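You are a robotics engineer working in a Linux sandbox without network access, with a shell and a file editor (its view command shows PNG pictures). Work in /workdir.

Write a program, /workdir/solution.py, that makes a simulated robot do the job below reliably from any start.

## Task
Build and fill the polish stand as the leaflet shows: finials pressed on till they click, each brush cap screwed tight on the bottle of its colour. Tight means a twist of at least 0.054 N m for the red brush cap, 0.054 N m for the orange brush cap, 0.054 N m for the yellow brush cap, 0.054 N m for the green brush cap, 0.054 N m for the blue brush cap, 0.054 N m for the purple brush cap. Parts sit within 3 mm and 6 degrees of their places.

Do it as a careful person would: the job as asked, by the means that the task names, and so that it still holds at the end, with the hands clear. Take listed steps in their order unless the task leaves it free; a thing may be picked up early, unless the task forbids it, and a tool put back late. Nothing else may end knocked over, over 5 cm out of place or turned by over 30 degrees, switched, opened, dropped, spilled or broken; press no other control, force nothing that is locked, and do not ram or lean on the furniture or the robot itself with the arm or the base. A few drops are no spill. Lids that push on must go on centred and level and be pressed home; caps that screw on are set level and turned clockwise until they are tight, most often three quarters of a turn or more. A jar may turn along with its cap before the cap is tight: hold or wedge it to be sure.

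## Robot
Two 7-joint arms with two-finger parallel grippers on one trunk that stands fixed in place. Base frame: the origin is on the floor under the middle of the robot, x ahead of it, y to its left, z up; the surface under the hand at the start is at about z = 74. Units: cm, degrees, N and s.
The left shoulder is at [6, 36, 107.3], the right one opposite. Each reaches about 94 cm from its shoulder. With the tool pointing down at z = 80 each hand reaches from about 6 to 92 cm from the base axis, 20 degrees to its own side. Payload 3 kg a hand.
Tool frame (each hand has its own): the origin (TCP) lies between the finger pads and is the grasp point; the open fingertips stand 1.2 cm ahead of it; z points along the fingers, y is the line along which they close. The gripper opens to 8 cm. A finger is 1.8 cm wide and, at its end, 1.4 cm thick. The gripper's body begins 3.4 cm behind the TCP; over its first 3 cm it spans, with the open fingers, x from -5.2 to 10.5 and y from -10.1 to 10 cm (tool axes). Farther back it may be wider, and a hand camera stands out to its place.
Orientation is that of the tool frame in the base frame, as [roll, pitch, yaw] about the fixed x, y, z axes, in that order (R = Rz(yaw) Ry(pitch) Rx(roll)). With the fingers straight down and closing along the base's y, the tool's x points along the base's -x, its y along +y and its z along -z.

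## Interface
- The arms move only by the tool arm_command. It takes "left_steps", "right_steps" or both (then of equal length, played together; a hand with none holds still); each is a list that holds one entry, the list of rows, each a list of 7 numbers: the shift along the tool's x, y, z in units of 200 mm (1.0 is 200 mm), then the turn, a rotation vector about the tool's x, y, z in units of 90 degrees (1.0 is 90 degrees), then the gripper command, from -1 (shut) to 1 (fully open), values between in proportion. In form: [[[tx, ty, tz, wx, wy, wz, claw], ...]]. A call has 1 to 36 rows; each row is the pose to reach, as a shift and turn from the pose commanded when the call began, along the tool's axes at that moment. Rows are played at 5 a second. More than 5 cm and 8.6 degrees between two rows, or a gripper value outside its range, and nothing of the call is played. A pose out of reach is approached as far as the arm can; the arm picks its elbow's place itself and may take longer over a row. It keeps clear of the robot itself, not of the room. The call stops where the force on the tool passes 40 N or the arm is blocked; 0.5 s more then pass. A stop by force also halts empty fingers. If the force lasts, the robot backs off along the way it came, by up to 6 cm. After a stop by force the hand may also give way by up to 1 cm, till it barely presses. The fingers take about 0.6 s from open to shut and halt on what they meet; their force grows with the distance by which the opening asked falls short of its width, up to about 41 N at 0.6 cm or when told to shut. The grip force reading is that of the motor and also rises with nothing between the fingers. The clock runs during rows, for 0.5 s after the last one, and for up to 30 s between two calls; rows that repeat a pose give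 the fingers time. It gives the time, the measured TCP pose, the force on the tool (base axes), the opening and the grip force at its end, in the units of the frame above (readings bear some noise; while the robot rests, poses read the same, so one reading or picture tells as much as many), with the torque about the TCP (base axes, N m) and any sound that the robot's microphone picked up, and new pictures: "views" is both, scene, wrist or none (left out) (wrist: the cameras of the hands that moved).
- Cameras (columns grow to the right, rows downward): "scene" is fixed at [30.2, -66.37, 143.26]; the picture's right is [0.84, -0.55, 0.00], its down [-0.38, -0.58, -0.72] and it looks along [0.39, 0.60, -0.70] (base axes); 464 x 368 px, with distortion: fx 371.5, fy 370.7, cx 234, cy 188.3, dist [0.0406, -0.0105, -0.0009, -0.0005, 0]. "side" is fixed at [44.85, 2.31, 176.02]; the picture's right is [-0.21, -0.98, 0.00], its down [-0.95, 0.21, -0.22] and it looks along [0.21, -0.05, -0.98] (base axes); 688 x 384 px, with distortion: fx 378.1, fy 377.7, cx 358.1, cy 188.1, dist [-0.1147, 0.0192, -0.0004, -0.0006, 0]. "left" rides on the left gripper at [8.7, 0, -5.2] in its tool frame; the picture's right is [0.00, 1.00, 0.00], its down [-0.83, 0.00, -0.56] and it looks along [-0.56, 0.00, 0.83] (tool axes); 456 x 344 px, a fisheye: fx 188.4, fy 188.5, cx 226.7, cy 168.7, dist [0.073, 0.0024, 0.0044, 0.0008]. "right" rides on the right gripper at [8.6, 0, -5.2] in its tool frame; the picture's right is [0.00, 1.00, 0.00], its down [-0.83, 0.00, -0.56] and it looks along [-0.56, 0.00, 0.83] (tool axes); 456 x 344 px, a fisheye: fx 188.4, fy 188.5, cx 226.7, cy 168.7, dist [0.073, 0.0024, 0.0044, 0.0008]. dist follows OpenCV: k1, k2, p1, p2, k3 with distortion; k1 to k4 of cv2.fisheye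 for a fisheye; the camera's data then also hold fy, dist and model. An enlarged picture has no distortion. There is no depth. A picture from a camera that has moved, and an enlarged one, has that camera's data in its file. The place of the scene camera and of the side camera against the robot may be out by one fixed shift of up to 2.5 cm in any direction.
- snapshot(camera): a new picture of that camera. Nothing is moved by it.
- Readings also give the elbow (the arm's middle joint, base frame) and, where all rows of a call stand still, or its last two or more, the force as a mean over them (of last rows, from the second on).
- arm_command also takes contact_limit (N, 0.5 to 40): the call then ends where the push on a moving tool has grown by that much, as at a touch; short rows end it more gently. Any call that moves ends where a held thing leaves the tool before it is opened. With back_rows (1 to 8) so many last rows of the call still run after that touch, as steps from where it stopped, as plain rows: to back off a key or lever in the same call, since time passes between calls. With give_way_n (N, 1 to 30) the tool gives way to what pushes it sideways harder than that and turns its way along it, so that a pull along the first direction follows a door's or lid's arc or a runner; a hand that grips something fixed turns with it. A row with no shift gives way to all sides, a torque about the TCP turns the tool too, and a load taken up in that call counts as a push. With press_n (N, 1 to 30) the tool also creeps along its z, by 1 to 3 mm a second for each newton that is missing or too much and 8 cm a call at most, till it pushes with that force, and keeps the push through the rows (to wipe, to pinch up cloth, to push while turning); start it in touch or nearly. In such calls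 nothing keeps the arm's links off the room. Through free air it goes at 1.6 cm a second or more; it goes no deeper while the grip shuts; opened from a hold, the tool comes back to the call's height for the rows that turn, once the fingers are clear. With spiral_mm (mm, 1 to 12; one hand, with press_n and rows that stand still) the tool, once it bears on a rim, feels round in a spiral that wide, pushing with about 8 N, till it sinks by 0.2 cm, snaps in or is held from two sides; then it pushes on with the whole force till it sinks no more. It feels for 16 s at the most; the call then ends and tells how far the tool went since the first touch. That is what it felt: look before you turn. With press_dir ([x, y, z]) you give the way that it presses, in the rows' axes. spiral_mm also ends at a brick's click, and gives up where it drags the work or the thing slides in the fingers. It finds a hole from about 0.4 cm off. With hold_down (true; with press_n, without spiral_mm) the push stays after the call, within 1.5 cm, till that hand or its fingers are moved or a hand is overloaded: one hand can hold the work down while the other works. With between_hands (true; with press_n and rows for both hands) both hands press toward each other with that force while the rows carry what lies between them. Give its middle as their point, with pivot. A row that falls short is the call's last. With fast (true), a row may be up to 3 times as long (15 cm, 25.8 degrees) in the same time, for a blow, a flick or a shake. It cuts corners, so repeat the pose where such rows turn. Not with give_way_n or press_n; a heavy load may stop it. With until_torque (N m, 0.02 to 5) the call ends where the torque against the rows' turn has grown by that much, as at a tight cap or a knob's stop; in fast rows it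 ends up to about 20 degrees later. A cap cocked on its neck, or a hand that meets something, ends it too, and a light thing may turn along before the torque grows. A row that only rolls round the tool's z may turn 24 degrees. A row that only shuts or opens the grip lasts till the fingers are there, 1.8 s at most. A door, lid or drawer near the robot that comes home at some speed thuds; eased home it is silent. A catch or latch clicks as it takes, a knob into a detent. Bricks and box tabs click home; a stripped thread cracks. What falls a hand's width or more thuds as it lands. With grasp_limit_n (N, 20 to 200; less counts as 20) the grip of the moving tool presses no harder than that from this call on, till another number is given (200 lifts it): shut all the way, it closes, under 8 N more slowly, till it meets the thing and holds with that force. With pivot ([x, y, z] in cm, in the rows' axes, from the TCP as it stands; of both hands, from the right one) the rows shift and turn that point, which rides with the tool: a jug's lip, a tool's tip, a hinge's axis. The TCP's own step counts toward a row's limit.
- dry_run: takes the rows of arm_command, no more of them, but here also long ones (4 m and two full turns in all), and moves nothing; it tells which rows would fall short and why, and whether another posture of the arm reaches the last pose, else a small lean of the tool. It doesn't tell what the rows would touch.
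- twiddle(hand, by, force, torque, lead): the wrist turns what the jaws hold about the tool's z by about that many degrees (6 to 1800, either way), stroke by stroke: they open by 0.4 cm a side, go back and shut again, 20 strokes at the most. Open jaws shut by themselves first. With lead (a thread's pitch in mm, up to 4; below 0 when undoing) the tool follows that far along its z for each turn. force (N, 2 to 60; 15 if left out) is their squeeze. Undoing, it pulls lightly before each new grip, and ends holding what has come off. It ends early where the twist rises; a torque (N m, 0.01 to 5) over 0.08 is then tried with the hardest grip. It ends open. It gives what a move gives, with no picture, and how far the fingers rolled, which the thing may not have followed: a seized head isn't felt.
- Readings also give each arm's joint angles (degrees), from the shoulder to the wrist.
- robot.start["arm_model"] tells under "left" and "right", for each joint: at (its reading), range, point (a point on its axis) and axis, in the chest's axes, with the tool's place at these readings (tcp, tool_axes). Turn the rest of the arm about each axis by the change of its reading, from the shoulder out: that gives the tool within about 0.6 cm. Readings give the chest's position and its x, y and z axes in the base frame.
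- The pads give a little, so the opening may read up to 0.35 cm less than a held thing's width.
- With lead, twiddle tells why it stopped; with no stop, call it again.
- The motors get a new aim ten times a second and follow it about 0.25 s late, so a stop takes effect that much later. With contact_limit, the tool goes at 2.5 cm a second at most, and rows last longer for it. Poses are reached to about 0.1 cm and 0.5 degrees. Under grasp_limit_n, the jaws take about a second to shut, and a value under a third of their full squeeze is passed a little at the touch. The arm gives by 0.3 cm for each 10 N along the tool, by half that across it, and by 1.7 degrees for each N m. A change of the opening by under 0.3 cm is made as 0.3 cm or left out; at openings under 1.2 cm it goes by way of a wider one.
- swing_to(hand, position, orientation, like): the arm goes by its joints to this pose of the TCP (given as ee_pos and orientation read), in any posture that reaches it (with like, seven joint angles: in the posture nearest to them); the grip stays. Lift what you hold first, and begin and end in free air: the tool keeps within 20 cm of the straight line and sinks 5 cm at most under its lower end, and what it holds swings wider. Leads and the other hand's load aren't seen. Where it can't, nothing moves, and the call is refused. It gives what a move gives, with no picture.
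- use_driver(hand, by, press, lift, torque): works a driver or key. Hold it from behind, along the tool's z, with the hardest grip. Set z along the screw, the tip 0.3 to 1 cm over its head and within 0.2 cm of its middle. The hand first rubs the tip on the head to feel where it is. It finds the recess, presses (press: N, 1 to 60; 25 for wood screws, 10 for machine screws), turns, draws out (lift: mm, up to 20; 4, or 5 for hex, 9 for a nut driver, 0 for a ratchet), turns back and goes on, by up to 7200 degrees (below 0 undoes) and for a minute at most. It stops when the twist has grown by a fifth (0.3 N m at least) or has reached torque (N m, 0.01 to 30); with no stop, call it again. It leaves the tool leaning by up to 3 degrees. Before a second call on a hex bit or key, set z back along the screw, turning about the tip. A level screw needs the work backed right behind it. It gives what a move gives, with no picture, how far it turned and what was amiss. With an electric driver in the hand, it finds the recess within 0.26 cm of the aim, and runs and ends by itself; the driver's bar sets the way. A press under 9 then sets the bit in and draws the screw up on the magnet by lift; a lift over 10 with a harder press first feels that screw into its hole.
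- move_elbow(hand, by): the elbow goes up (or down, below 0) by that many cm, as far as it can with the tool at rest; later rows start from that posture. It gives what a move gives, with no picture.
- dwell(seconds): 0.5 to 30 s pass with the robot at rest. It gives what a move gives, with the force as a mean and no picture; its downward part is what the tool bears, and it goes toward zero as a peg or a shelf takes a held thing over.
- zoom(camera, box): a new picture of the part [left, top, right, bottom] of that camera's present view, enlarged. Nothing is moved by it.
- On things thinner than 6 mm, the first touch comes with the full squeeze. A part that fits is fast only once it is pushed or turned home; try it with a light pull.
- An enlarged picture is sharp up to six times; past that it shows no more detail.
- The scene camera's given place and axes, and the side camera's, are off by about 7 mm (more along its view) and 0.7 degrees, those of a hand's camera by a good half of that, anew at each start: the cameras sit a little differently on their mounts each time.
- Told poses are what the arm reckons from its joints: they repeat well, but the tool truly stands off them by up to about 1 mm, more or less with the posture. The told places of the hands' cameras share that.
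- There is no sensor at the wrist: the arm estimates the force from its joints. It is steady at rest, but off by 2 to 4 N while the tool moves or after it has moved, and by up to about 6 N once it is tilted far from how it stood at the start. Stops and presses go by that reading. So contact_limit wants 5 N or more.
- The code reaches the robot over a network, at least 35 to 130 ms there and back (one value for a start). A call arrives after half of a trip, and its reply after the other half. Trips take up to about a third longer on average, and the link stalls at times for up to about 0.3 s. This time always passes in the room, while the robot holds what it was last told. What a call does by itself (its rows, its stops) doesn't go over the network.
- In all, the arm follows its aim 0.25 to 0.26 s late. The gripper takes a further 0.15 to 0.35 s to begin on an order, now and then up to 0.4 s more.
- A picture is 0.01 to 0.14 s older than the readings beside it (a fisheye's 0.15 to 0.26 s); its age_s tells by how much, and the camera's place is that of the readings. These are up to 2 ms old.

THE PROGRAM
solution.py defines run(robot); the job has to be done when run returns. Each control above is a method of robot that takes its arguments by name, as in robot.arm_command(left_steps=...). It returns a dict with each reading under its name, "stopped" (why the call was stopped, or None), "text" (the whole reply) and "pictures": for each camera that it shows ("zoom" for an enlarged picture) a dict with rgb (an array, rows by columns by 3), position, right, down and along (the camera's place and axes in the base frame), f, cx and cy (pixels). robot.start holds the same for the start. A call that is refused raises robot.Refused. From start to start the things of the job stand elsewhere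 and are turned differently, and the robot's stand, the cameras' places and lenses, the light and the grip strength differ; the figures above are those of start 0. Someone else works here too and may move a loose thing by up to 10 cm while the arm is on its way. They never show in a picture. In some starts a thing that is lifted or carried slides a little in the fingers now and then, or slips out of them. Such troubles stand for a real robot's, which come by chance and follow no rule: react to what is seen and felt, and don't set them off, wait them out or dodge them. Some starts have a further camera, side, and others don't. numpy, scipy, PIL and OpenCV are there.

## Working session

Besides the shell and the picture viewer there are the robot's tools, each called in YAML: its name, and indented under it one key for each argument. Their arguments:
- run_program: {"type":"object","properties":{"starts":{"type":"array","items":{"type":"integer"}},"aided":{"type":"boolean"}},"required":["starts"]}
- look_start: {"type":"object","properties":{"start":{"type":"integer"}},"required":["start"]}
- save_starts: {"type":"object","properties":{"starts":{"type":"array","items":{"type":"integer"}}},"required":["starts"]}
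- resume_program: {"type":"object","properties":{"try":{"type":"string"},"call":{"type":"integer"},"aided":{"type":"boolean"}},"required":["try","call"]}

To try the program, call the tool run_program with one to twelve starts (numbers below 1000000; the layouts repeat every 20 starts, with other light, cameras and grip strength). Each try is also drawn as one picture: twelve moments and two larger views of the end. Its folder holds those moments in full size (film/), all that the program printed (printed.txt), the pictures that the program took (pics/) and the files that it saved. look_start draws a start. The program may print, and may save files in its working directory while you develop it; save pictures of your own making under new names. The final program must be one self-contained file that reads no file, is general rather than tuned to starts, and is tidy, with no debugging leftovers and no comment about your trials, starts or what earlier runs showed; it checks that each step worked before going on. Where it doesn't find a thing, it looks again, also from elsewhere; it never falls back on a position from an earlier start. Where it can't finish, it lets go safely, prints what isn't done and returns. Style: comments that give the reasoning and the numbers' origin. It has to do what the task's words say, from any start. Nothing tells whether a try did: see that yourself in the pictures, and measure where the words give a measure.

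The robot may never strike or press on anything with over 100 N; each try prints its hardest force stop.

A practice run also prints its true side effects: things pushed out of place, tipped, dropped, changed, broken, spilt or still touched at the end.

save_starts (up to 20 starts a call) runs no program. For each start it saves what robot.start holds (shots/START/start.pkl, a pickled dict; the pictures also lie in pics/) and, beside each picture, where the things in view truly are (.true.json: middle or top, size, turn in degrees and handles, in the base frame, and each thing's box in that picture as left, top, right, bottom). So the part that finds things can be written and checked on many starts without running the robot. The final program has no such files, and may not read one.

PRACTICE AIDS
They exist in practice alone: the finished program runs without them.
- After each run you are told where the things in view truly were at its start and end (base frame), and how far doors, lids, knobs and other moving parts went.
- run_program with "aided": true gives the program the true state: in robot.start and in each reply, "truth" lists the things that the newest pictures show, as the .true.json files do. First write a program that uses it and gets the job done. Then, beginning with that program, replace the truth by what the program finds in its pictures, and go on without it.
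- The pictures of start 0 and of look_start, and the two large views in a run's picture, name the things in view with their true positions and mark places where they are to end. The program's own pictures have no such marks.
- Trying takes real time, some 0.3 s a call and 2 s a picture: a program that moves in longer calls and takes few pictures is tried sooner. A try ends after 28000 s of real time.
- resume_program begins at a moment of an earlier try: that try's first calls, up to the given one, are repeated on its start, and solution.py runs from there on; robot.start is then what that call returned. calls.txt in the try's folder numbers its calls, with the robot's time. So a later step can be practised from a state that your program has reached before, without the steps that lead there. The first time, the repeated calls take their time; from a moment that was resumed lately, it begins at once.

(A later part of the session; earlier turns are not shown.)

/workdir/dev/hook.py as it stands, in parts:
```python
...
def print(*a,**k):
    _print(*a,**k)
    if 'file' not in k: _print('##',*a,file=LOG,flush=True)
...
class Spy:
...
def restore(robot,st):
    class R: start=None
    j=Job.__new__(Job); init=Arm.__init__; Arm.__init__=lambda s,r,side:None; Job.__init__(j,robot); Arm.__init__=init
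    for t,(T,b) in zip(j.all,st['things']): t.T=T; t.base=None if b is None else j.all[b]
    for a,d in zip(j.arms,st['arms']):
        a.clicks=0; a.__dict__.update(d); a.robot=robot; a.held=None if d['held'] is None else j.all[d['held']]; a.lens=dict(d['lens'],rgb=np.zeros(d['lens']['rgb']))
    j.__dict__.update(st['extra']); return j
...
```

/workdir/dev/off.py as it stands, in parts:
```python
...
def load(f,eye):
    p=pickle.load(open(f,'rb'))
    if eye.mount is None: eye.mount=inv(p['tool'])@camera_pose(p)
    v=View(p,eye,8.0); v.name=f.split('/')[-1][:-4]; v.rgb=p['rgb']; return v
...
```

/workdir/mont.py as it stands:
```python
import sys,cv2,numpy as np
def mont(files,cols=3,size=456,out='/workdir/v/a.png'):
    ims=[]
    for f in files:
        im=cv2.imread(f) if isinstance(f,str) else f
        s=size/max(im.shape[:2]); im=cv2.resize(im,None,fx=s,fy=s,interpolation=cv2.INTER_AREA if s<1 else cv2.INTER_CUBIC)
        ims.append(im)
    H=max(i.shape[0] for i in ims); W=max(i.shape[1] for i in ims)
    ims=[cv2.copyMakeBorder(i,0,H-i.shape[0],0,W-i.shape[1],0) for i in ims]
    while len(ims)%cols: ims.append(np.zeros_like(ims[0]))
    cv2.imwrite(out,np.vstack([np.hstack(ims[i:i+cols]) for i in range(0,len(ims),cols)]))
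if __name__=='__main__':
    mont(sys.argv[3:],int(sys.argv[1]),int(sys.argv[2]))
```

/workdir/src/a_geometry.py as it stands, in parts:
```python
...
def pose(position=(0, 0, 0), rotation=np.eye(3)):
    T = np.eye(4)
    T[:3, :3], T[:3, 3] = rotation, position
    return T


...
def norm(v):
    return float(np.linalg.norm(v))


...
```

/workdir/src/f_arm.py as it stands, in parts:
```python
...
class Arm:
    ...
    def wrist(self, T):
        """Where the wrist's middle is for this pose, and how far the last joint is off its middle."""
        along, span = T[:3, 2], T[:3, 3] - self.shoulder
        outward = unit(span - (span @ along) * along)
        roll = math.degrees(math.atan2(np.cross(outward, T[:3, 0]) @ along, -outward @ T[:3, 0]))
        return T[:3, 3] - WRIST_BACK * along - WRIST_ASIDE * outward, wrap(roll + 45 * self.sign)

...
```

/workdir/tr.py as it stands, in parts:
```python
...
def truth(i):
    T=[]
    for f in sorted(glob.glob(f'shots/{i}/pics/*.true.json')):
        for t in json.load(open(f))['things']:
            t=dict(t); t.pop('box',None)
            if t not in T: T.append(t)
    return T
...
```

```bash
cd /workdir && cat src/j_steps.py; cat dev/hook.py dev/rp.py dev/full.py dev/x9.py dev/sub.py dev/pv.py tr.py
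```

```text
# ----------------------------------------------------------------------------------------------
# The job.
# ----------------------------------------------------------------------------------------------

CAP_RESTS, CAP_TIGHT = 4.08, 3.63  # the height of a cap's rim over its bottle's foot
TWIST = 0.14  # N m; 0.054 is asked for, and the wrist's reading wavers by up to 0.06
LEAD = 3  # mm a turn: a cap sinks by 0.45 cm in the turn and a half that it takes
ATTEMPTS = 6


class Job(Hands):

    def steps(self):
        """The leaflet's steps in their order: each part and its place. A place is worked out only
        when its turn has come, since a bar may have gone on either way round."""
        slab, (front_bar, back_bar) = self.slab, self.bars
        yield self.riser, Place(slab, shift(0, POST_Y, SLAB_HEIGHT), POST_TOP - SLAB_HEIGHT)
        yield front_bar, Place(slab, shift(0, PIN_Y, SLAB_HEIGHT), PIN_TOP - SLAB_HEIGHT)
        level = SLAB_HEIGHT + RISER_HEIGHT
        yield back_bar, Place(slab, shift(0, POST_Y, level), POST_TOP - level)
        level += BAR_HEIGHT + 0.1  # a finial comes to rest 0.1 short of its click
        for finial, x in zip(self.finials, (-POST_X, POST_X)):
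            yield finial, Place(slab, shift(x, POST_Y, level), POST_TOP - level)
        for bar, row in ((back_bar, BACK_ROW), (front_bar, FRONT_ROW)):
            for colour, x in zip(row, (-WELL_PITCH, 0, WELL_PITCH)):
                yield self.bottles[colour], Place(bar, shift(x * np.sign(bar.T[:3, 0] @ slab.T[:3, 0])), BAR_HEIGHT)
        # The front row first: a hand that turns there would strike the caps of the back row.
        for colour in ("orange", "red", "yellow", "green", "purple", "blue"):
            yield self.caps[colour], Place(self.bottles[colour], shift(z=CAP_RESTS), NECK_TOP + STEM - CAP_RESTS)
        yield self.sign, Place(slab, shift(0, SLOT_Y, SLAB_HEIGHT - SLOT_DEPTH), SLOT_DEPTH)

    def upright_over(self, thing, grasp, gap):
        """The arm that best stands over a round thing like this, and the grasp turned for it."""
        obstacles = self.obstacles(thing)
        options = []
        for arm in self.arms:
            spin, cost = best_spin(arm, thing, thing.T, grasp, gap, obstacles)
            options.append((cost + norm((arm.tool - thing.T)[:2, 3]) / 100, arm, spin @ grasp))
        cost, arm, grasp = min(options, key=lambda option: option[0])
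        if cost == math.inf:
            raise Setback(f"no hand can stand upright over the {thing.name}")
        return self.use(arm), grasp

    def press_home(self, finial):
        """Presses a finial down with the shut fingertips till it clicks, which takes about 20 N.
        The arm gives way by about 0.4 cm for each 10 N, so each step adds about 5 N."""
        def clicked():
            return sum(arm.clicks for arm in self.arms) > self.finials.index(finial)

        arm, grasp = self.upright_over(finial, shift(z=FINIAL_HEIGHT + 1.2) @ DOWN, 0)
        arm.travel(shift(z=3) @ finial.T @ grasp, self.things)
        arm.set_gap(0)
        for depth in np.arange(0, 2.5, 0.2):
            if clicked() or arm.force[2] > 30:
                break
            arm.line(shift(z=-depth) @ finial.T @ grasp, 0.3)
        arm.go(shift(z=5) @ finial.T @ grasp, 0.8)
        if not clicked():
            raise Setback("the finial did not click")
        finial.T = shift(z=-0.1) @ finial.T

    def tighten(self, cap):
        """Screws down a cap that rests on its bottle's thread. The square well holds the bottle."""
        grasp = min(grasps("cap"), key=lambda g: g.cost)
        arm, turned = self.upright_over(cap, grasp.pose, grasp.width + OPEN_BY)
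        self.approach(arm, cap, grasp._replace(pose=turned))
        for _ in range(4):  # the last go proves the one before: a tight cap turns no more
            stopped = arm.twiddle(by=720, torque=TWIST, lead=LEAD)
            tight = "twist" in (stopped or "") and arm.reading["fingers rolled"] < 25
            if tight:
                break
        cap.T = cap.base.T @ shift(z=CAP_TIGHT)
        self.let_go(arm)
        if not tight:
            raise Setback(f"the {cap.name} is not tight")
        if not self.check_seat(arm, cap):
            # It has bound part way, so it is cocked: undone, it settles level on the thread.
            self.approach(arm, cap, grasp._replace(pose=inv(cap.T) @ shift(z=-4.8) @ arm.tool))
            arm.twiddle(by=-720, lead=-LEAD)
            cap.T = cap.base.T @ shift(z=CAP_RESTS)
            raise Setback(f"the {cap.name} did not run down its thread")

    def install(self, thing, place):
        """One step of the leaflet, taken up from wherever the last attempt has left it."""
        if thing.base is not place.base:
            arm = next((arm for arm in self.arms if arm.held), None) or self.fetch(thing, place)
            self.put(arm, place)
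            if not self.check_seat(self.other(arm) if thing is self.sign else arm, thing):
                thing.base = None
                raise Missing(thing, "does not sit in its place")
        if thing.kind == "finial":
            self.press_home(thing)
        elif thing.kind == "cap":
            self.tighten(thing)

    def set_aside(self, arm):
        """Gets rid of a load: upright on a spare spot if it can, else gently as it hangs."""
        thing = arm.held
        spots = self.spare_spots(thing)
        for spot in [spot for spot in spots[:12] if self.suited(arm, spot)][:1]:
            try:
                return self.put(arm, spot)
            except Setback as setback:
                print(f"Setting the {thing.name} aside: {setback}.")
        if arm.held:
            free = min(self.spare_spots(self.riser if thing is self.sign else self.bottles["red"]),
                       key=lambda spot: norm((spot.T - thing.T)[:2, 3]))
            arm.travel(pose((*(free.T - thing.T)[:2, 3], TABLE + 4 - thing.corners()[:, 2].min())) @ arm.tool, self.things)
            arm.line(shift(z=-6) @ arm.tool, 0.2, contact_limit=6)
            self.let_go(arm)
        raise Missing(thing, "had to be put down")

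    def recover(self, thing, place, setback):
        """Gets the hands clear after a setback and finds out how things stand now."""
        for arm in self.arms:
            if arm.tool[2, 3] < TABLE + 24:
                if not arm.held:
                    arm.set_gap(arm.gap + LET_GO_BY)
                arm.line(shift(z=4) @ arm.tool, 0.6, rest=3, contact_limit=15)
            if arm.held and not isinstance(setback, Missing):
                self.set_aside(arm)
        lost = setback.thing if isinstance(setback, Missing) else thing

        def found(views):
            if lost is thing and thing.base is None and self.is_seated(views, thing, place.T):
                thing.T, thing.base = place.T, place.base  # it fell into its place
                return True
            if lost.T is None:
                self.find_in(views, lost)
                return lost.T is not None
            return self.relocate(views, lost)

        views = self.hunt(lost, found)
        note("found", lost.name, vec(lost.T))
        for other in self.things:  # what else is loose may have been moved too
            if other.base is None and other.kind in ("riser", "bar", "bottle", "finial") and other is not thing:
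                if 0 < weigh(views, other, self.things, [other.T])[0] < PRESENT:
                    note("also", other.name, self.relocate(views, other), vec(other.T))

    def persist(self, thing, place):
        """Does a step, looking again and trying anew after each setback."""
        setback = Missing(thing) if thing.T is None else None
        for _ in range(ATTEMPTS):
            try:
                if setback:
                    self.recover(thing, place, setback)
                return self.install(thing, place)
            except Setback as new:
                print(f"Setback at the {thing.name}: {new}.")
                setback = new
        raise setback

    def withdraw(self):
        """Leaves both hands empty and well above the table."""
        for arm in self.arms:
            try:
                if arm.held:
                    self.set_aside(arm)
            except Setback as setback:
                print(f"While letting go: {setback}.")
            arm.line(shift(z=max(0, TABLE + 32 - arm.tool[2, 3])) @ arm.tool, 2.0)


def run(robot):
    job = Job(robot)
    done = []
    try:
        job.survey()
        for thing, place in job.steps():
            job.persist(thing, place)
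            done.append(thing)
        print("The stand is built and filled.")
    except Setback as setback:
        parts = [job.riser, *job.bars, *job.finials, *job.bottles.values(), *job.caps.values(), job.sign]
        print(f"Giving up: {setback}. Not done: {', '.join(p.name for p in parts if p not in done)}.")
    job.withdraw()

# ======== dev hooks ========
import pickle, base64, zlib, time, traceback
np.set_printoptions(precision=2,suppress=True,linewidth=170)
def vec(T): return np.r_[T[:3,3],turn_of(T)]
LOG=open('log.txt','w'); NP=[0]; NC=[0]
def log(*a): print(*a,file=LOG,flush=True)
def note(*a): log('  >',*[('%.2f'%x if isinstance(x,float) else x[:40] if isinstance(x,str) else x) for x in a])
_print=print
def print(*a,**k):
    _print(*a,**k)
    if 'file' not in k: _print('##',*a,file=LOG,flush=True)
STD=('time_s','left_','right_','chest','left joints','right joints')
class Spy:
    def __init__(s,r): s.r=r; s.start=r.start; s.Refused=r.Refused
    def __getattr__(s,n):
        f=getattr(s.r,n)
        def g(**k):
            NC[0]+=1
            try: r=f(**k)
            except Exception as e: log(NC[0],'EXC',n,str(e)[:300]); raise
            if n in('zoom','snapshot'):
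                NP[0]+=1; p=list(r['pictures'].values())[0]
                if SAVE: pickle.dump(p,open('p%03d.pkl'%NP[0],'wb'))
                return r
            h='left' if 'left_steps' in k or k.get('hand')=='left' else 'right'
            extra=[l for l in r['text'].split('\n') if not l.startswith(STD)]
            o={a:b for a,b in k.items() if not a.endswith('steps')}
            if h+'_ee_pos' in r: log(NC[0],'%.0f'%r['time_s'],h[0],'' if n=='arm_command' else n,len(k[h+'_steps'][0]) if h+'_steps' in k else '',o or '',r[h+'_ee_pos'],r[h+'_orientation'],'F',r[h+'_contact_force'],'g',r[h+'_finger_gap'],r[h+'_grip_force'],' | '.join(extra).replace('the force on the tool changed by as much as was asked; the commanded pose now lies on the row\'s line, as far along as the tool got','TOUCH'))
            else: log(NC[0],n,r['text'])
            return r
        return g
SAVE=True
_pic=Arm.picture
def pic(s,box):
    v=_pic(s,box); v.n=NP[0]; return v
Arm.picture=pic
def overlay(v,subjects,things,reach=2.5):
    g=v.image**(1/GAMMA); im=np.ascontiguousarray(np.clip(g[:,:,::-1]*(135/np.percentile(g,75)),0,255).astype(np.uint8))
    for t in subjects:
        P,tg,w=v.edges(t,things)
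        if not len(P): continue
        _,off,d=v.match(P,tg,reach)
        for a,o,dd in zip(v.project(P),off,d): cv2.circle(im,tuple(np.round(a*16).astype(int)),12,(0,255,0) if dd>0 and abs(o)<reach*.6 else (0,0,255),-1,cv2.LINE_AA,4)
    cv2.putText(im,str(v.n),(4,16),0,.55,(255,255,255)); return im
_measure=Scene.measure
def measure(s,arm,views,subjects,*a,**k):
    before={t:t.T.copy() for t in subjects}; grip=arm.grip if arm.held else None
    if SAVE: pickle.dump((state(s),arm.side,[(v.n,v.sag,arm.gap) for v in views],[s.all.index(t) for t in subjects if t in s.all]),open('m%03d.pkl'%views[-1].n,'wb'))
    r=_measure(s,arm,views,subjects,*a,**k)
    log('   measure',[v.n for v in views],'sag',vec(inv(arm.told)@arm.tool)[2:5],*['%s %.2f/%d %s'%(t.name,*r[t],(vec(arm.grip@inv(grip)) if t is arm.held else vec(inv(before[t])@t.T)[[0,1,5]])) for t in subjects])
    for v in views: cv2.imwrite('o%03d.jpg'%v.n,overlay(v,subjects,s.things))
    return r
Scene.measure=measure
def state(j):
    return dict(things=[(t.T,j.all.index(t.base) if t.base else None) for t in j.all],
      arms=[{k:(j.all.index(v) if k=='held' and v else {a:(b if a!='rgb' else b.shape) for a,b in v.items()} if k=='lens' else {a:b for a,b in v.items() if a not in('pictures','arm_model','truth','text')} if k=='reading' else v) for k,v in a.__dict__.items() if k!='robot'} for a in j.arms],
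      extra={k:v for k,v in j.__dict__.items() if isinstance(v,(int,float,str,bool))})
def restore(robot,st):
    class R: start=None
    j=Job.__new__(Job); init=Arm.__init__; Arm.__init__=lambda s,r,side:None; Job.__init__(j,robot); Arm.__init__=init
    for t,(T,b) in zip(j.all,st['things']): t.T=T; t.base=None if b is None else j.all[b]
    for a,d in zip(j.arms,st['arms']):
        a.clicks=0; a.__dict__.update(d); a.robot=robot; a.held=None if d['held'] is None else j.all[d['held']]; a.lens=dict(d['lens'],rgb=np.zeros(d['lens']['rgb']))
    j.__dict__.update(st['extra']); return j
def save(j,name):
    pickle.dump(state(j),open('st_%s.pkl'%name,'wb')); log('== saved',name,'call',NC[0])
def resumed(robot): return restore(Spy(robot),pickle.loads(zlib.decompress(base64.b64decode(STATE))))
def dump(j):
    for t in j.all: log('  ',t.name,None if t.T is None else (t.T[:3,3].round(2),round(yaw_of(t.T),1)))
"replay helpers: loads all src and the hook, rebuilds a measure's inputs"
import sys,glob,pickle,os,time
sys.path.insert(0,'/workdir'); os.chdir('/tmp')
for f in sorted(glob.glob('/workdir/src/[a-z]*_*.py'))+['/workdir/dev/hook.py']: exec(compile(open(f).read(),f,'exec'))
SAVE=False; Scene.measure=_measure; print=_print
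os.chdir('/workdir')
from mont import mont
def view_of(d,n,arm,sag=np.eye(4),gap=8.0):
    v=View(pickle.load(open(f'{d}/p{n:03d}.pkl','rb')),arm,gap); v.sag=sag; v.n=n; return v
def replay(d,n):
    st,side,vs,subj=pickle.load(open(f'{d}/m{n:03d}.pkl','rb'))
    j=restore(None,st); arm=getattr(j,side)
    return j,arm,[view_of(d,k,arm,sag,gap) for k,sag,gap in vs],[j.all[i] for i in subj]
def big(v,subjects,things,z=2,box=None):
    g=v.image**(1/GAMMA); im=np.ascontiguousarray(np.clip(g[:,:,::-1]*(150/np.percentile(g,75)),0,255).astype(np.uint8))
    im=cv2.resize(im,None,fx=z,fy=z,interpolation=cv2.INTER_CUBIC)
    for t in subjects:
        P,tg,w=v.edges(t,things)
        if not len(P): continue
        ac,off,d=v.match(P,tg,3)
        for a,c,o,dd in zip(v.project(P),ac,off,d):
            q=lambda p:tuple(np.round(((p+.5)*z-.5)*16).astype(int))
            cv2.circle(im,q(a),16,(0,255,0) if dd>0 else (0,0,255),-1,cv2.LINE_AA,4)
            if dd>0: cv2.line(im,q(a),q(a+c*o),(255,0,255),1,cv2.LINE_AA,4)
    if box: im=im[box[1]*z:box[3]*z,box[0]*z:box[2]*z]
    return im
_run=run
_persist=Job.persist
def persist(s,thing,place):
    save(s,'%02d'%len(glob.glob('st_*.pkl'))); log('==== STEP',thing.name,'cpu %.0f'%time.process_time())
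    if thing is s.riser: dump(s)
    return _persist(s,thing,place)
Job.persist=persist
import glob
def run(robot):
    try: _run(Spy(robot))
    except Exception: print(traceback.format_exc()[-1500:])
def run(robot):
    j=Job(Spy(robot)); j.survey(); dump(j); save(j,'survey')
    t=j.sign; place=Place(j.slab, shift(0, SLOT_Y, SLAB_HEIGHT - SLOT_DEPTH), SLOT_DEPTH)
    try: j.persist(t,place)
    except Exception: print(traceback.format_exc()[-600:])
    j.withdraw()
def sub(f,a,b,n=1):
    f='/workdir/'+f; s=open(f).read(); assert a in s,(f,a); open(f,'w').write(s.replace(a,b,n))
def between(f,a,b,new):
    f='/workdir/'+f; s=open(f).read(); i=s.index(a); k=s.index(b,i) if b else len(s); open(f,'w').write(s[:i]+new+s[k:])
"pv.py DIR COLS SIZE n n n : raw pictures"
import sys,pickle; sys.path.insert(0,'/workdir')
from mont import mont
import cv2,numpy as np
ims=[]
for n in sys.argv[4:]:
    if n[0]=='o': ims.append(cv2.imread(f'{sys.argv[1]}/o{int(n[1:]):03d}.jpg')); continue
    im=pickle.load(open(f'{sys.argv[1]}/p{int(n):03d}.pkl','rb'))['rgb'][:,:,::-1]
    im=np.ascontiguousarray(np.clip(im*(140/np.percentile(im,75)),0,255).astype(np.uint8)); cv2.putText(im,n,(4,16),0,.55,(255,255,255)); ims.append(im)
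mont(ims,int(sys.argv[2]),int(sys.argv[3]))
import json,glob,pickle
def truth(i):
    T=[]
    for f in sorted(glob.glob(f'shots/{i}/pics/*.true.json')):
        for t in json.load(open(f))['things']:
            t=dict(t); t.pop('box',None)
            if t not in T: T.append(t)
    return T
if __name__=='__main__':
    from collections import defaultdict
    D=defaultdict(list)
    for i in range(20):
        for t in truth(i): D[t['name']].append((i,t))
    for n,L in D.items():
        print(n,len(L),set(tuple(t['size']) for i,t in L),set(tuple(t['foot_top_z']) for i,t in L))
        print('   ',' '.join(f"{i}:({t['centre'][0]:.0f},{t['centre'][1]:.0f},{t['yaw']:.0f})" for i,t in L))
    for i in range(20):
        s=pickle.load(open(f'shots/{i}/start.pkl','rb'))
        print(i,s['left_ee_pos'],s['right_ee_pos'],s['chest position'],{c:(p['rgb'].shape[:2],round(p['f'])) for c,p in s['pictures'].items()},s['pictures']['scene']['position'])
```

View /workdir/start0/pics/000_scene.png

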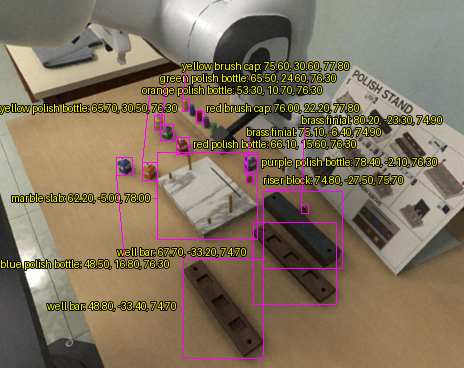

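```bash
cd /workdir && python3 -c "
import pickle,numpy as np
s=pickle.load(open('shots/0/start.pkl','rb'))
import json
print(json.dumps(s['arm_model'],default=lambda o:np.round(o,3).tolist()))
print([k for k in s])
"; cat reach.py; python3 tr.py | grep -i -A1 -E "sign|holder|leaflet|slab"; tail -30 runs/027_start48/log.txt | cut -c1-330; ls runs/027_start48 | head -50
```

```text
{"left": {"at": [2.62, -0.21, 1.25, 129.24, 0.0, 50.98, 3.89], "range": [[-164.0, 164.0], [-99.0, 99.0], [-164.0, 164.0], [6.0, 174.0], [-164.0, 164.0], [-33.0, 179.0], [-209.0, 119.0]], "point": [[6.0, 36.0, 0.0], [6.0, 36.0, 0.0], [5.88, 36.01, 31.6], [14.11, 35.45, 31.63], [49.06, 33.09, 13.86], [49.06, 33.09, 13.86], [57.84, 32.49, 3.16]], "axis": [[0.0, 0.0, -1.0], [0.0458, 0.999, 0.0], [0.0037, -0.0002, -1.0], [0.0675, 0.9977, 0.0001], [-0.7751, 0.0524, 0.6297], [0.0675, 0.9977, 0.0001], [0.0002, -0.0001, 1.0]], "slides": [false, false, false, false, false, false, false], "tcp": [57.84, 32.49, -6.84], "tool_axes": [[-1.0, -0.0003, 0.0002], [-0.0003, 1.0, 0.0001], [-0.0002, 0.0001, -1.0]]}, "right": {"at": [5.59, 6.45, 1.81, 113.97, -0.32, 59.49, 7.61], "range": [[-164.0, 164.0], [-99.0, 99.0], [-164.0, 164.0], [6.0, 174.0], [-164.0, 164.0], [-33.0, 179.0], [-209.0, 119.0]], "point": [[6.0, -36.0, 0.0], [6.0, -36.0, 0.0], [9.53, -35.65, 31.4], [17.66, -34.6, 30.47], [54.64, -29.75, 18.15], [54.64, -29.75, 18.15], [63.38, -28.61, 7.46]], "axis": [[0.0, 0.0, 1.0], [-0.0974, 0.9952, 0.0], [0.1118, 0.0109, 0.9937], [-0.1287, 0.9917, 0.0036], [0.855, 0.1128, -0.5062], [-0.1315, 0.9913, -0.0013], [0.0019, -0.0011, -1.0]], "slides": [false, false, false, false, false, false, false], "tcp": [63.4, -28.62, -2.54], "tool_axes": [[-1.0, 0.001, -0.0019], [0.001, 1.0, -0.0011], [0.0019, -0.0011, -1.0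]]}}
['stopped', 'text', 'time_s', 'left_ee_pos', 'left_orientation', 'left_contact_force', 'left_ft_torque', 'left_finger_gap', 'left_grip_force', 'left_joint angles', 'left_elbow', 'right_ee_pos', 'right_orientation', 'right_contact_force', 'right_ft_torque', 'right_finger_gap', 'right_grip_force', 'right_joint angles', 'right_elbow', 'chest position', 'chest axes', 'pictures', 'arm_model']
import numpy as np
from tr import truth
S={'left':np.array([6,36,107.3]),'right':np.array([6,-36,107.3])}
def wd(h,p,d):
    v=p-20.7*d-S[h]; a=d@v.T if d.ndim==1 else (v*d).sum(-1); 
    b=np.sqrt((v*v).sum(-1)-a*a); return np.hypot(a,b-8.8)
for i in range(20):
    t=[t for t in truth(i) if t['name']=='colour sign'][0]
    y=np.radians(t['yaw']); ex=np.array([np.cos(y),np.sin(y),0]); n=np.array([-np.sin(y),np.cos(y),0]); ez=np.array([0,0,1.])
    c=np.array(t['centre']); out=[]
    for h in S:
        res=[]
        for mis in range(0,60,1):
            best=(1e9,)
            for sx in (-1,1):
                p=c+ex*sx*6+ez*7.6
                for a in range(-90,91,5):
                    d=(-ez*np.cos(np.radians(a))+ex*np.sin(np.radians(a)))*np.cos(np.radians(mis))+n*np.sin(np.radians(mis))
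                    best=min(best,(wd(h,p,d),sx,a))
            if mis==0: b0=best
            if best[0]<71.5: break
        out.append(f"{h}: aligned {b0[0]:.1f} mis {mis} side {best[1]} a {best[2]} ({best[0]:.1f})")
    print(i,t['centre'][:2],t['yaw'],' | '.join(out))
marble slab 20 {(23.6, 16.0, 8.0)} {(74.0, 82.0)}
    0:(62,-5,-88) 1:(63,-17,-93) 2:(68,-20,-93) 3:(62,-17,-92) 4:(66,-17,-97) 5:(68,-19,-91) 6:(67,-17,-84) 7:(68,-18,-98) 8:(64,-28,-66) 9:(63,-18,-108) 10:(67,2,-97) 11:(68,-17,-91) 12:(67,-19,-99) 13:(68,-17,-90) 14:(64,-20,-90) 15:(61,-18,-84) 16:(64,-20,-80) 17:(63,-18,-83) 18:(64,-17,-103) 19:(64,-17,-99)
--
colour sign 20 {(14.0, 0.4, 16.5)} {(74.4, 90.9)}
    0:(93,8,-100) 1:(83,3,-108) 2:(81,3,-89) 3:(83,-1,-91) 4:(84,7,-86) 5:(82,7,-101) 6:(89,2,-74) 7:(85,4,-100) 8:(95,-18,-111) 9:(86,-0,-87) 10:(92,20,-117) 11:(85,7,-98) 12:(88,-2,-110) 13:(90,0,-78) 14:(83,7,-97) 15:(86,5,-81) 16:(85,3,-67) 17:(90,-1,-100) 18:(88,2,-59) 19:(87,5,-67)
69 190 r  2  [80.83, -25.32, 102.82] [179.6, -14.7, -104.7] F [1.1, -0.9, 0.8] g 3.99 0.0 
70 195 r  20  [89.91, -24.23, 97.59] [179.7, -60.8, 5.6] F [0.6, 3.7, 3.0] g 3.99 0.0 
71 197 r  9  [92.36, -23.77, 96.07] [-178.9, -73.9, 35.3] F [0.9, 5.3, -0.5] g 3.99 0.2 right hand out of reach, approached as far as the arm can: row 8 (row 8: joint 2, 7 at its end (1 is at the shoulder); short by 0.4 cm and 2.0 degrees)
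## Setback at the sign: the right hand was stopped: out of reach.
72 199 r  2  [92.28, -23.72, 96.06] [-178.8, -73.9, 35.7] F [-0.1, 5.1, -0.5] g 4.69 0.1 
73 202 r  10 {'contact_limit': 15} [92.28, -23.69, 100.04] [-178.8, -73.9, 35.7] F [1.5, 5.7, -0.9] g 4.69 0.1 
74 207 r  20  [81.96, -22.5, 101.33] [-179.6, -38.7, -83.4] F [0.3, 1.3, 2.7] g 4.69 0.0 
75 211 r  19  [78.39, -19.97, 102.2] [180.0, -9.8, -179.7] F [0.8, -0.9, 0.7] g 4.69 0.0 
77 214 r  14  [80.75, -25.41, 102.76] [-179.7, -15.0, -104.9] F [1.5, 1.1, 1.5] g 4.69 0.1 
  > group holder 0.78 [  95.13  -17.72   74.     -0.      0.   -109.66]
  > found sign [  94.73  -17.7    74.4    -0.     -0.   -109.59]
  > also blue bottle False [54.18  1.52 74.   -0.    0.   13.38]
  > draw right [   6.29    0.     15.5    -0.   -105.     -0.  ] 28 1.00 -12.00
79 219 r  2  [80.74, -25.41, 102.75] [-179.7, -15.0, -104.9] F [1.5, 1.1, 1.5] g 3.99 0.0 
80 224 r  20  [89.94, -24.08, 97.49] [-179.8, -61.4, 8.5] F [0.2, 3.4, 1.2] g 3.99 0.1 
81 227 r  9  [92.2, -23.66, 96.22] [179.9, -72.9, 37.8] F [1.7, 4.1, -2.3] g 3.99 0.1 right hand out of reach, approached as far as the arm can: row 6 (row 6: joint 2, 7 at its end (1 is at the shoulder); short by 0.6 cm and 6.0 degrees)
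## Setback at the sign: the right hand was stopped: out of reach.
## ~~~~~~~~~~~~~~~~~~~~~~~~~~~^^^^^^^^^^^^^^
  File "solution.py", line 1462, in draw_nearer
    self.approach(arm, sign, Grasp(inv(start) @ askew @ grasp.pose, 4 - OPEN_BY, 0))
    ~~~~~~~~~~~~~^^^^^^^^^^^^^^^^^^^^^^^^^^^^^^^^^^^^^^^^^^^^^^^^^^^^^^^^^^^^^^^^^^^
  File "solution.py", line 1240, in approach
    arm.travel(shift(z=6) @ thing.T @ grasp.pose, self.things)
    ~~~~~~~~~~^^^^^^^^^^^^^^^^^^^^^^^^^^^^^^^^^^^^^^^^^^^^^^^^
  File "solution.py", line 854, in travel
    raise Setback(f"the {self.side} hand was stopped: {stopped}")
<run_path>.Setback: the right hand was stopped: out of reach

82 229 r  6  [92.2, -23.62, 106.01] [179.9, -72.9, 37.7] F [-0.3, 3.0, 0.0] g 3.99 0.1 
83 230 l  2  [45.99, 51.96, 106.0] [-179.9, -0.2, 179.9] F [-0.7, -0.1, -0.9] g 7.99 0.1 
calls.txt
film
film.png
log.txt
m012.pkl
o012.jpg
p001.pkl
p002.pkl
p003.pkl
p004.pkl
p005.pkl
p006.pkl
p007.pkl
p008.pkl
p009.pkl
p010.pkl
p011.pkl
p012.pkl
p013.pkl
p014.pkl
p015.pkl
p016.pkl
p017.pkl
p018.pkl
p019.pkl
p020.pkl
p021.pkl
p022.pkl
pics
printed.txt
solution.py
st_survey.pkl
```

```bash
cd /workdir && grep -l dry_run dev/*.py runs/*/solution.py | head; grep -h -i -m6 "dry" runs/00[1-5]*/log.txt runs/00[1-5]*/printed.txt runs/00[1-5]*/calls.txt | cut -c1-600 | head -20; python3 - <<'E'
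from tr import truth
for i in (0,8,9,10,13,17):
    print(i,[(t['name'],t['centre'],t['yaw']) for t in truth(i) if t['name'] in('colour sign',) or 'leaflet' in t['name'] or 'sheet' in t['name'] or 'instr' in t['name']])
print(sorted(set(t['name'] for t in truth(0))))
E
python3 reach.py; cat runs/027_start48/log.txt | cut -c1-200 | grep -v "^[0-9]" | head -50
```

```text
0 [('colour sign', [93.0, 7.6, 82.6], -100.0)]
8 [('colour sign', [94.9, -17.8, 82.6], -111.0)]
9 [('colour sign', [86.4, -0.2, 82.6], -87.0)]
10 [('colour sign', [91.7, 19.7, 82.6], -117.0)]
13 [('colour sign', [90.3, 0.3, 82.6], -78.0)]
17 [('colour sign', [89.9, -0.9, 82.6], -100.0)]
['blue polish bottle', 'brass finial', 'colour sign', 'green polish bottle', 'marble slab', 'orange brush cap', 'orange polish bottle', 'purple polish bottle', 'red brush cap', 'red polish bottle', 'riser block', 'well bar', 'yellow brush cap', 'yellow polish bottle']
0 [93.0, 7.6] -100.0 left: aligned 81.8 mis 37 side -1 a 20 (71.5) | right: aligned 77.2 mis 59 side 1 a -30 (72.9)
1 [83.3, 3.0] -108.0 left: aligned 74.9 mis 10 side -1 a 5 (71.5) | right: aligned 64.3 mis 0 side 1 a -75 (64.3)
2 [81.3, 2.8] -89.0 left: aligned 67.1 mis 0 side -1 a 60 (67.1) | right: aligned 68.9 mis 0 side 1 a -60 (68.9)
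3 [82.8, -1.3] -91.0 left: aligned 70.0 mis 0 side -1 a 60 (70.0) | right: aligned 68.8 mis 0 side 1 a -60 (68.8)
4 [83.6, 7.0] -86.0 left: aligned 67.7 mis 0 side -1 a 60 (67.7) | right: aligned 73.2 mis 6 side 1 a -60 (71.4)
5 [82.5, 7.1] -101.0 left: aligned 71.8 mis 1 side -1 a 25 (71.5) | right: aligned 66.8 mis 0 side 1 a -70 (66.8)
6 [88.6, 2.3] -74.0 left: aligned 68.9 mis 0 side -1 a 70 (68.9) | right: aligned 81.2 mis 34 side 1 a -25 (71.4)
7 [84.9, 3.9] -100.0 left: aligned 74.5 mis 9 side -1 a 35 (71.4) | right: aligned 68.6 mis 0 side 1 a -70 (68.6)
8 [94.9, -17.8] -111.0 left: aligned 93.5 mis 59 side -1 a 75 (81.9) | right: aligned 72.3 mis 3 side 1 a -70 (71.5)
9 [86.4, -0.2] -87.0 left: aligned 71.8 mis 1 side -1 a 65 (71.5) | right: aligned 74.0 mis 8 side 1 a -55 (71.5)
10 [91.7, 19.7] -117.0 left: aligned 75.1 mis 11 side 1 a -45 (71.5) | right: aligned 76.4 mis 59 side 1 a -80 (76.2)
11 [84.7, 7.1] -98.0 left: aligned 73.2 mis 5 side -1 a 35 (71.4) | right: aligned 69.9 mis 0 side 1 a -70 (69.9)
12 [88.1, -1.5] -110.0 left: aligned 81.2 mis 33 side -1 a 5 (71.5) | right: aligned 67.3 mis 0 side 1 a -75 (67.3)
13 [90.3, 0.3] -78.0 left: aligned 72.2 mis 3 side -1 a 70 (71.4) | right: aligned 81.2 mis 35 side 1 a -35 (71.5)
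14 [83.1, 7.3] -97.0 left: aligned 71.2 mis 0 side -1 a 35 (71.2) | right: aligned 68.7 mis 0 side 1 a -70 (68.7)
15 [86.3, 5.1] -81.0 left: aligned 68.7 mis 0 side -1 a 65 (68.7) | right: aligned 77.3 mis 20 side 1 a -50 (71.3)
16 [84.7, 2.8] -67.0 left: aligned 62.9 mis 0 side -1 a 75 (62.9) | right: aligned 78.8 mis 23 side 1 a 5 (71.4)
17 [89.9, -0.9] -100.0 left: aligned 80.3 mis 32 side -1 a 45 (71.4) | right: aligned 72.4 mis 4 side 1 a -70 (71.4)
18 [88.5, 1.8] -59.0 left: aligned 64.8 mis 0 side -1 a 75 (64.8) | right: aligned 81.4 mis 35 side -1 a 15 (71.3)
19 [86.6, 4.9] -67.0 left: aligned 64.3 mis 0 side -1 a 70 (64.3) | right: aligned 81.4 mis 34 side 1 a 0 (71.5)
  > slab 0.93 0.33
   slab (array([ 64.14, -27.96,  74.  ]), -66.1)
   leaflet (array([ 88.95, -54.12,  74.3 ]), -87.2)
   sign (array([ 94.91, -17.87,  74.4 ]), -111.0)
   holder (array([ 95.15, -17.93,  74.  ]), -111.1)
   riser (array([ 83.35, -51.75,  74.  ]), -92.9)
   well bar (array([ 56.46, -59.33,  74.  ]), -91.7)
   well bar (array([ 70.25, -56.3 ,  74.  ]), -70.7)
   red bottle (array([53.89, -3.63, 74.  ]), 22.9)
   orange bottle (array([ 58.49, -10.27,  74.  ]), 81.9)
   yellow bottle (array([66.09,  0.3 , 74.  ]), 28.8)
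   green bottle (array([63.12, 10.76, 74.  ]), 33.2)
   blue bottle (array([54.18,  1.52, 74.  ]), 13.4)
   purple bottle (array([67.18, -9.43, 74.  ]), 66.2)
   red cap (array([74.62,  7.8 , 77.4 ]), 0.0)
   orange cap (array([73.5 , -4.76, 77.4 ]), -0.0)
   yellow cap (array([75.33, 16.2 , 77.4 ]), 0.0)
   green cap (array([73.89, -0.58, 77.4 ]), -0.0)
   blue cap (array([74.98, 11.99, 77.4 ]), 0.0)
   purple cap (array([74.25,  3.61, 77.4 ]), 0.0)
   rack (array([74.43,  5.69, 74.  ]), -95.1)
   finial (array([ 83.41, -30.87,  74.  ]), -0.0)
   finial (array([ 83.98, -20.53,  74.  ]), -0.0)
== saved survey call 25
  > draw right [   6.29    0.     15.5    -0.   -105.     -0.  ] 32 1.00 -12.00
  > confirm sign 0.93 [ 0.09 -0.14 -0.    0.   -0.   -0.1 ]
   measure [12] sag [-0.07 -0.02  0.08] sign 0.96/67 [-0.01  0.    0.03]
## Setback at the sign: the right hand was stopped: out of reach.
  > group holder 0.80 [  95.12  -17.73   74.     -0.     -0.   -109.95]
  > found sign [  94.72  -17.71   74.4    -0.     -0.   -109.88]
  > also red bottle False [53.89 -3.63 74.    0.    0.   22.86]
  > also blue bottle False [54.18  1.52 74.   -0.    0.   13.38]
  > draw right [   6.29    0.     15.5    -0.   -105.     -0.  ] 28 1.00 -12.00
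## Setback at the sign: the right hand was stopped: out of reach.
  > group holder 0.80 [  95.11  -17.74   74.     -0.      0.   -109.68]
  > found sign [  94.7   -17.72   74.4    -0.     -0.   -109.6 ]
  > also red bottle False [53.89 -3.63 74.    0.    0.   22.86]
  > draw right [   6.29    0.     15.5    -0.   -105.     -0.  ] 28 1.00 -12.00
## Setback at the sign: the right hand was stopped: out of reach.
  > group holder 0.79 [  94.92  -17.89   74.     -0.      0.   -111.66]
  > found sign [  94.51  -17.86   74.4    -0.     -0.   -111.58]
  > also red bottle False [53.89 -3.63 74.    0.    0.   22.86]
  > draw right [   6.29    0.     15.5    -0.   -105.     -0.  ] 24 1.00 -8.00
## Setback at the sign: the right hand was stopped: out of reach.
  > group holder 0.83 [  95.07  -17.94   74.     -0.      0.   -110.03]
  > found sign [  94.66  -17.92   74.4    -0.     -0.   -109.96]
  > also red bottle False [53.89 -3.63 74.    0.    0.   22.86]
  > also blue bottle False [54.18  1.52 74.   -0.    0.   13.38]
  > draw right [   6.29    0.     15.5    -0.   -105.     -0.  ] 32 1.00 -12.00
## Setback at the sign: the right hand was stopped: out of reach.grep: runs/00[1-5]*/log.txt: No such file or directory
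```

```bash
cd /workdir && cat > dev/ik.py <<'E'
"offline numeric IK on the told arm model"
import numpy as np,pickle
from scipy.spatial.transform import Rotation as R
class Kin:
    def __init__(s,side,start=None):
        st=start or pickle.load(open('/workdir/shots/0/start.pkl','rb')); m=st['arm_model'][side]
        s.at=np.radians(m['at']); s.rng=np.radians(m['range']); s.p=np.array(m['point'])+st['chest position']; s.a=np.array(m['axis']); s.a/=np.linalg.norm(s.a,axis=1)[:,None]
        s.tcp=np.array(m['tcp'])+st['chest position']; s.R=np.array(m['tool_axes']).T
    def fk(s,q):
        N=len(q); Rm=np.tile(np.eye(3),(N,1,1)); t=np.zeros((N,3)); P=[];A=[]
        for i in range(7):
            P.append(Rm@s.p[i]+t); A.append(Rm@s.a[i])
            r=R.from_rotvec(np.outer(q[:,i]-s.at[i],s.a[i])).as_matrix()
            t=t+(Rm@(s.p[i]-r@s.p[i])[...,None])[...,0]; Rm=Rm@r
        return Rm@s.tcp+t,Rm@s.R,np.stack(P,1),np.stack(A,1)
    def solve(s,T,q,it=60,margin=0):
        q=q.copy(); lo,hi=s.rng[:,0]+np.radians(margin),s.rng[:,1]-np.radians(margin)
        for _ in range(it):
            p,Rm,P,A=s.fk(q)
            e=np.c_[(T[...,:3,3]-p)/30,R.from_matrix(T[...,:3,:3]@Rm.transpose(0,2,1)).as_rotvec()]
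            J=np.concatenate([np.cross(A,p[:,None]-P)/30,A],2).transpose(0,2,1)
            for k in range(2):
                d=(J.transpose(0,2,1)@np.linalg.solve(J@J.transpose(0,2,1)+1e-3*np.eye(6),e[...,None]))[...,0]
                blk=((q<=lo)&(d<0))|((q>=hi)&(d>0)); J=J*~blk[:,None,:]
            d*=np.minimum(1,0.3/(abs(d).max(1,keepdims=True)+1e-9)); q=np.clip(q+d,lo,hi)
        p,Rm,P,A=s.fk(q)
        return q,np.linalg.norm(T[...,:3,3]-p,axis=1)+30*R.from_matrix(T[...,:3,:3]@Rm.transpose(0,2,1)).magnitude(),P
E
cat > /tmp/a.py <<'E'
exec(open('/workdir/dev/rp.py').read()); exec(open('/workdir/dev/ik.py').read())
K={s:Kin(s) for s in('left','right')}
T=pose([92.2,-23.7,94.4],Rotation.from_euler('xyz',[180,-74,36],degrees=True).as_matrix())
k=K['right']; rng=np.random.default_rng(0)
q0=k.rng[:,0]+rng.random((200,7))*(k.rng[:,1]-k.rng[:,0])
q,e,P=k.solve(T,q0,100)
for a,p in sorted(zip(np.degrees(q[e<.05]).round().tolist(),P[e<.05,3].round().tolist()),key=lambda a:a[0][6])[::3]: print(a,p)
j=restore(None,pickle.load(open('runs/027_start48/st_survey.pkl','rb')))
print(j.right.wrist(T),norm(j.right.wrist(T)[0]-j.right.shoulder))
E
python3 /tmp/a.py; grep -n "joint angles" runs/027_start48/calls.txt | head -3; head -c 600 runs/027_start48/calls.txt
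```

```text
[-35.0, 99.0, 81.0, 67.0, -67.0, 5.0, -209.0] [36.0, -47.0, 101.0]
[-35.0, 99.0, 81.0, 67.0, -67.0, 5.0, -209.0] [36.0, -47.0, 101.0]
[145.0, -99.0, -99.0, 67.0, -67.0, 5.0, -209.0] [36.0, -47.0, 101.0]
[145.0, -99.0, -99.0, 67.0, -66.0, 5.0, -209.0] [36.0, -47.0, 101.0]
[145.0, -99.0, -99.0, 67.0, -66.0, 5.0, -209.0] [36.0, -47.0, 101.0]
[-35.0, 99.0, 81.0, 67.0, -66.0, 5.0, -209.0] [36.0, -47.0, 101.0]
[145.0, -99.0, -99.0, 67.0, -66.0, 5.0, -209.0] [36.0, -47.0, 101.0]
[-35.0, 99.0, 81.0, 67.0, -66.0, 5.0, -209.0] [36.0, -47.0, 101.0]
[-35.0, 99.0, 81.0, 67.0, -66.0, 5.0, -209.0] [36.0, -47.0, 101.0]
[164.0, -62.0, -141.0, 66.0, 89.0, 15.0, 48.0] [37.0, -40.0, 116.0]
[161.0, -64.0, -135.0, 66.0, 84.0, 12.0, 49.0] [37.0, -40.0, 116.0]
[161.0, -65.0, -135.0, 66.0, 83.0, 12.0, 49.0] [37.0, -40.0, 116.0]
[-8.0, 58.0, 24.0, 66.0, 100.0, 22.0, 49.0] [37.0, -37.0, 118.0]
[-21.0, 67.0, 50.0, 66.0, 78.0, 10.0, 50.0] [37.0, -41.0, 115.0]
[157.0, -69.0, -124.0, 67.0, 71.0, 7.0, 52.0] [37.0, -42.0, 114.0]
[-24.0, 69.0, 56.0, 67.0, 71.0, 7.0, 52.0] [37.0, -42.0, 114.0]
[9.0, 55.0, -4.0, 68.0, 116.0, 33.0, 54.0] [36.0, -32.0, 119.0]
[18.0, 56.0, -19.0, 69.0, 124.0, 39.0, 58.0] [36.0, -29.0, 118.0]
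[-28.0, 75.0, 66.0, 69.0, 53.0, 1.0, 60.0] [37.0, -44.0, 112.0]
[27.0, 60.0, -35.0, 70.0, 132.0, 45.0, 63.0] [35.0, -26.0, 117.0]
[-146.0, -65.0, 134.0, 71.0, 139.0, 50.0, 68.0] [35.0, -24.0, 116.0]
[34.0, 65.0, -47.0, 71.0, 139.0, 50.0, 68.0] [35.0, -23.0, 116.0]
[38.0, 69.0, -54.0, 72.0, 143.0, 53.0, 71.0] [35.0, -22.0, 114.0]
[-30.0, 79.0, 70.0, 72.0, 35.0, -2.0, 73.0] [37.0, -45.0, 110.0]
[42.0, 74.0, -62.0, 73.0, 149.0, 56.0, 76.0] [34.0, -21.0, 112.0]
[-134.0, -84.0, 105.0, 74.0, 159.0, 60.0, 84.0] [34.0, -19.0, 108.0]
[47.0, 90.0, -80.0, 75.0, 164.0, 62.0, 88.0] [33.0, -18.0, 106.0]
[-133.0, -90.0, 100.0, 75.0, 164.0, 62.0, 88.0] [33.0, -18.0, 106.0]
[148.0, -83.0, -109.0, 75.0, 4.0, -4.0, 99.0] [37.0, -46.0, 108.0]
[147.0, -87.0, -109.0, 74.0, -19.0, -3.0, 119.0] [37.0, -47.0, 106.0]
(array([ 70.63, -28.74,  98.31]), -147.22974706924916) 65.66409164298688
1 1.6 s arm_command
2 3.8 s arm_command
3 3.8 s zoom
4 6.4 s arm_command
5 6.5 s zoom
6 9.0 s arm_command
7 9.1 s zoom
8 11.7 s arm_command
9 11.7 s zoom
10 14.9 s arm_command
11 15.0 s zoom
12 19.6 s arm_command
13 21.6 s arm_command
14 21.6 s zoom
15 26.5 s arm_command
16 29.1 s arm_command
17 29.1 s zoom
18 32.3 s arm_command
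19 32.4 s zoom
20 51.4 s arm_command
21 51.5 s zoom
22 55.7 s arm_command
23 55.7 s zoom
24 59.5 s arm_command
25 59.6 s zoom
26 67.9 s arm_command
27 69.3 s arm_command
28 74.0 s arm_command
29 80.9 s arm_command
30 81.0 s zoom
31 82.5 s arm_command
32 83.9 s arm_comm
```

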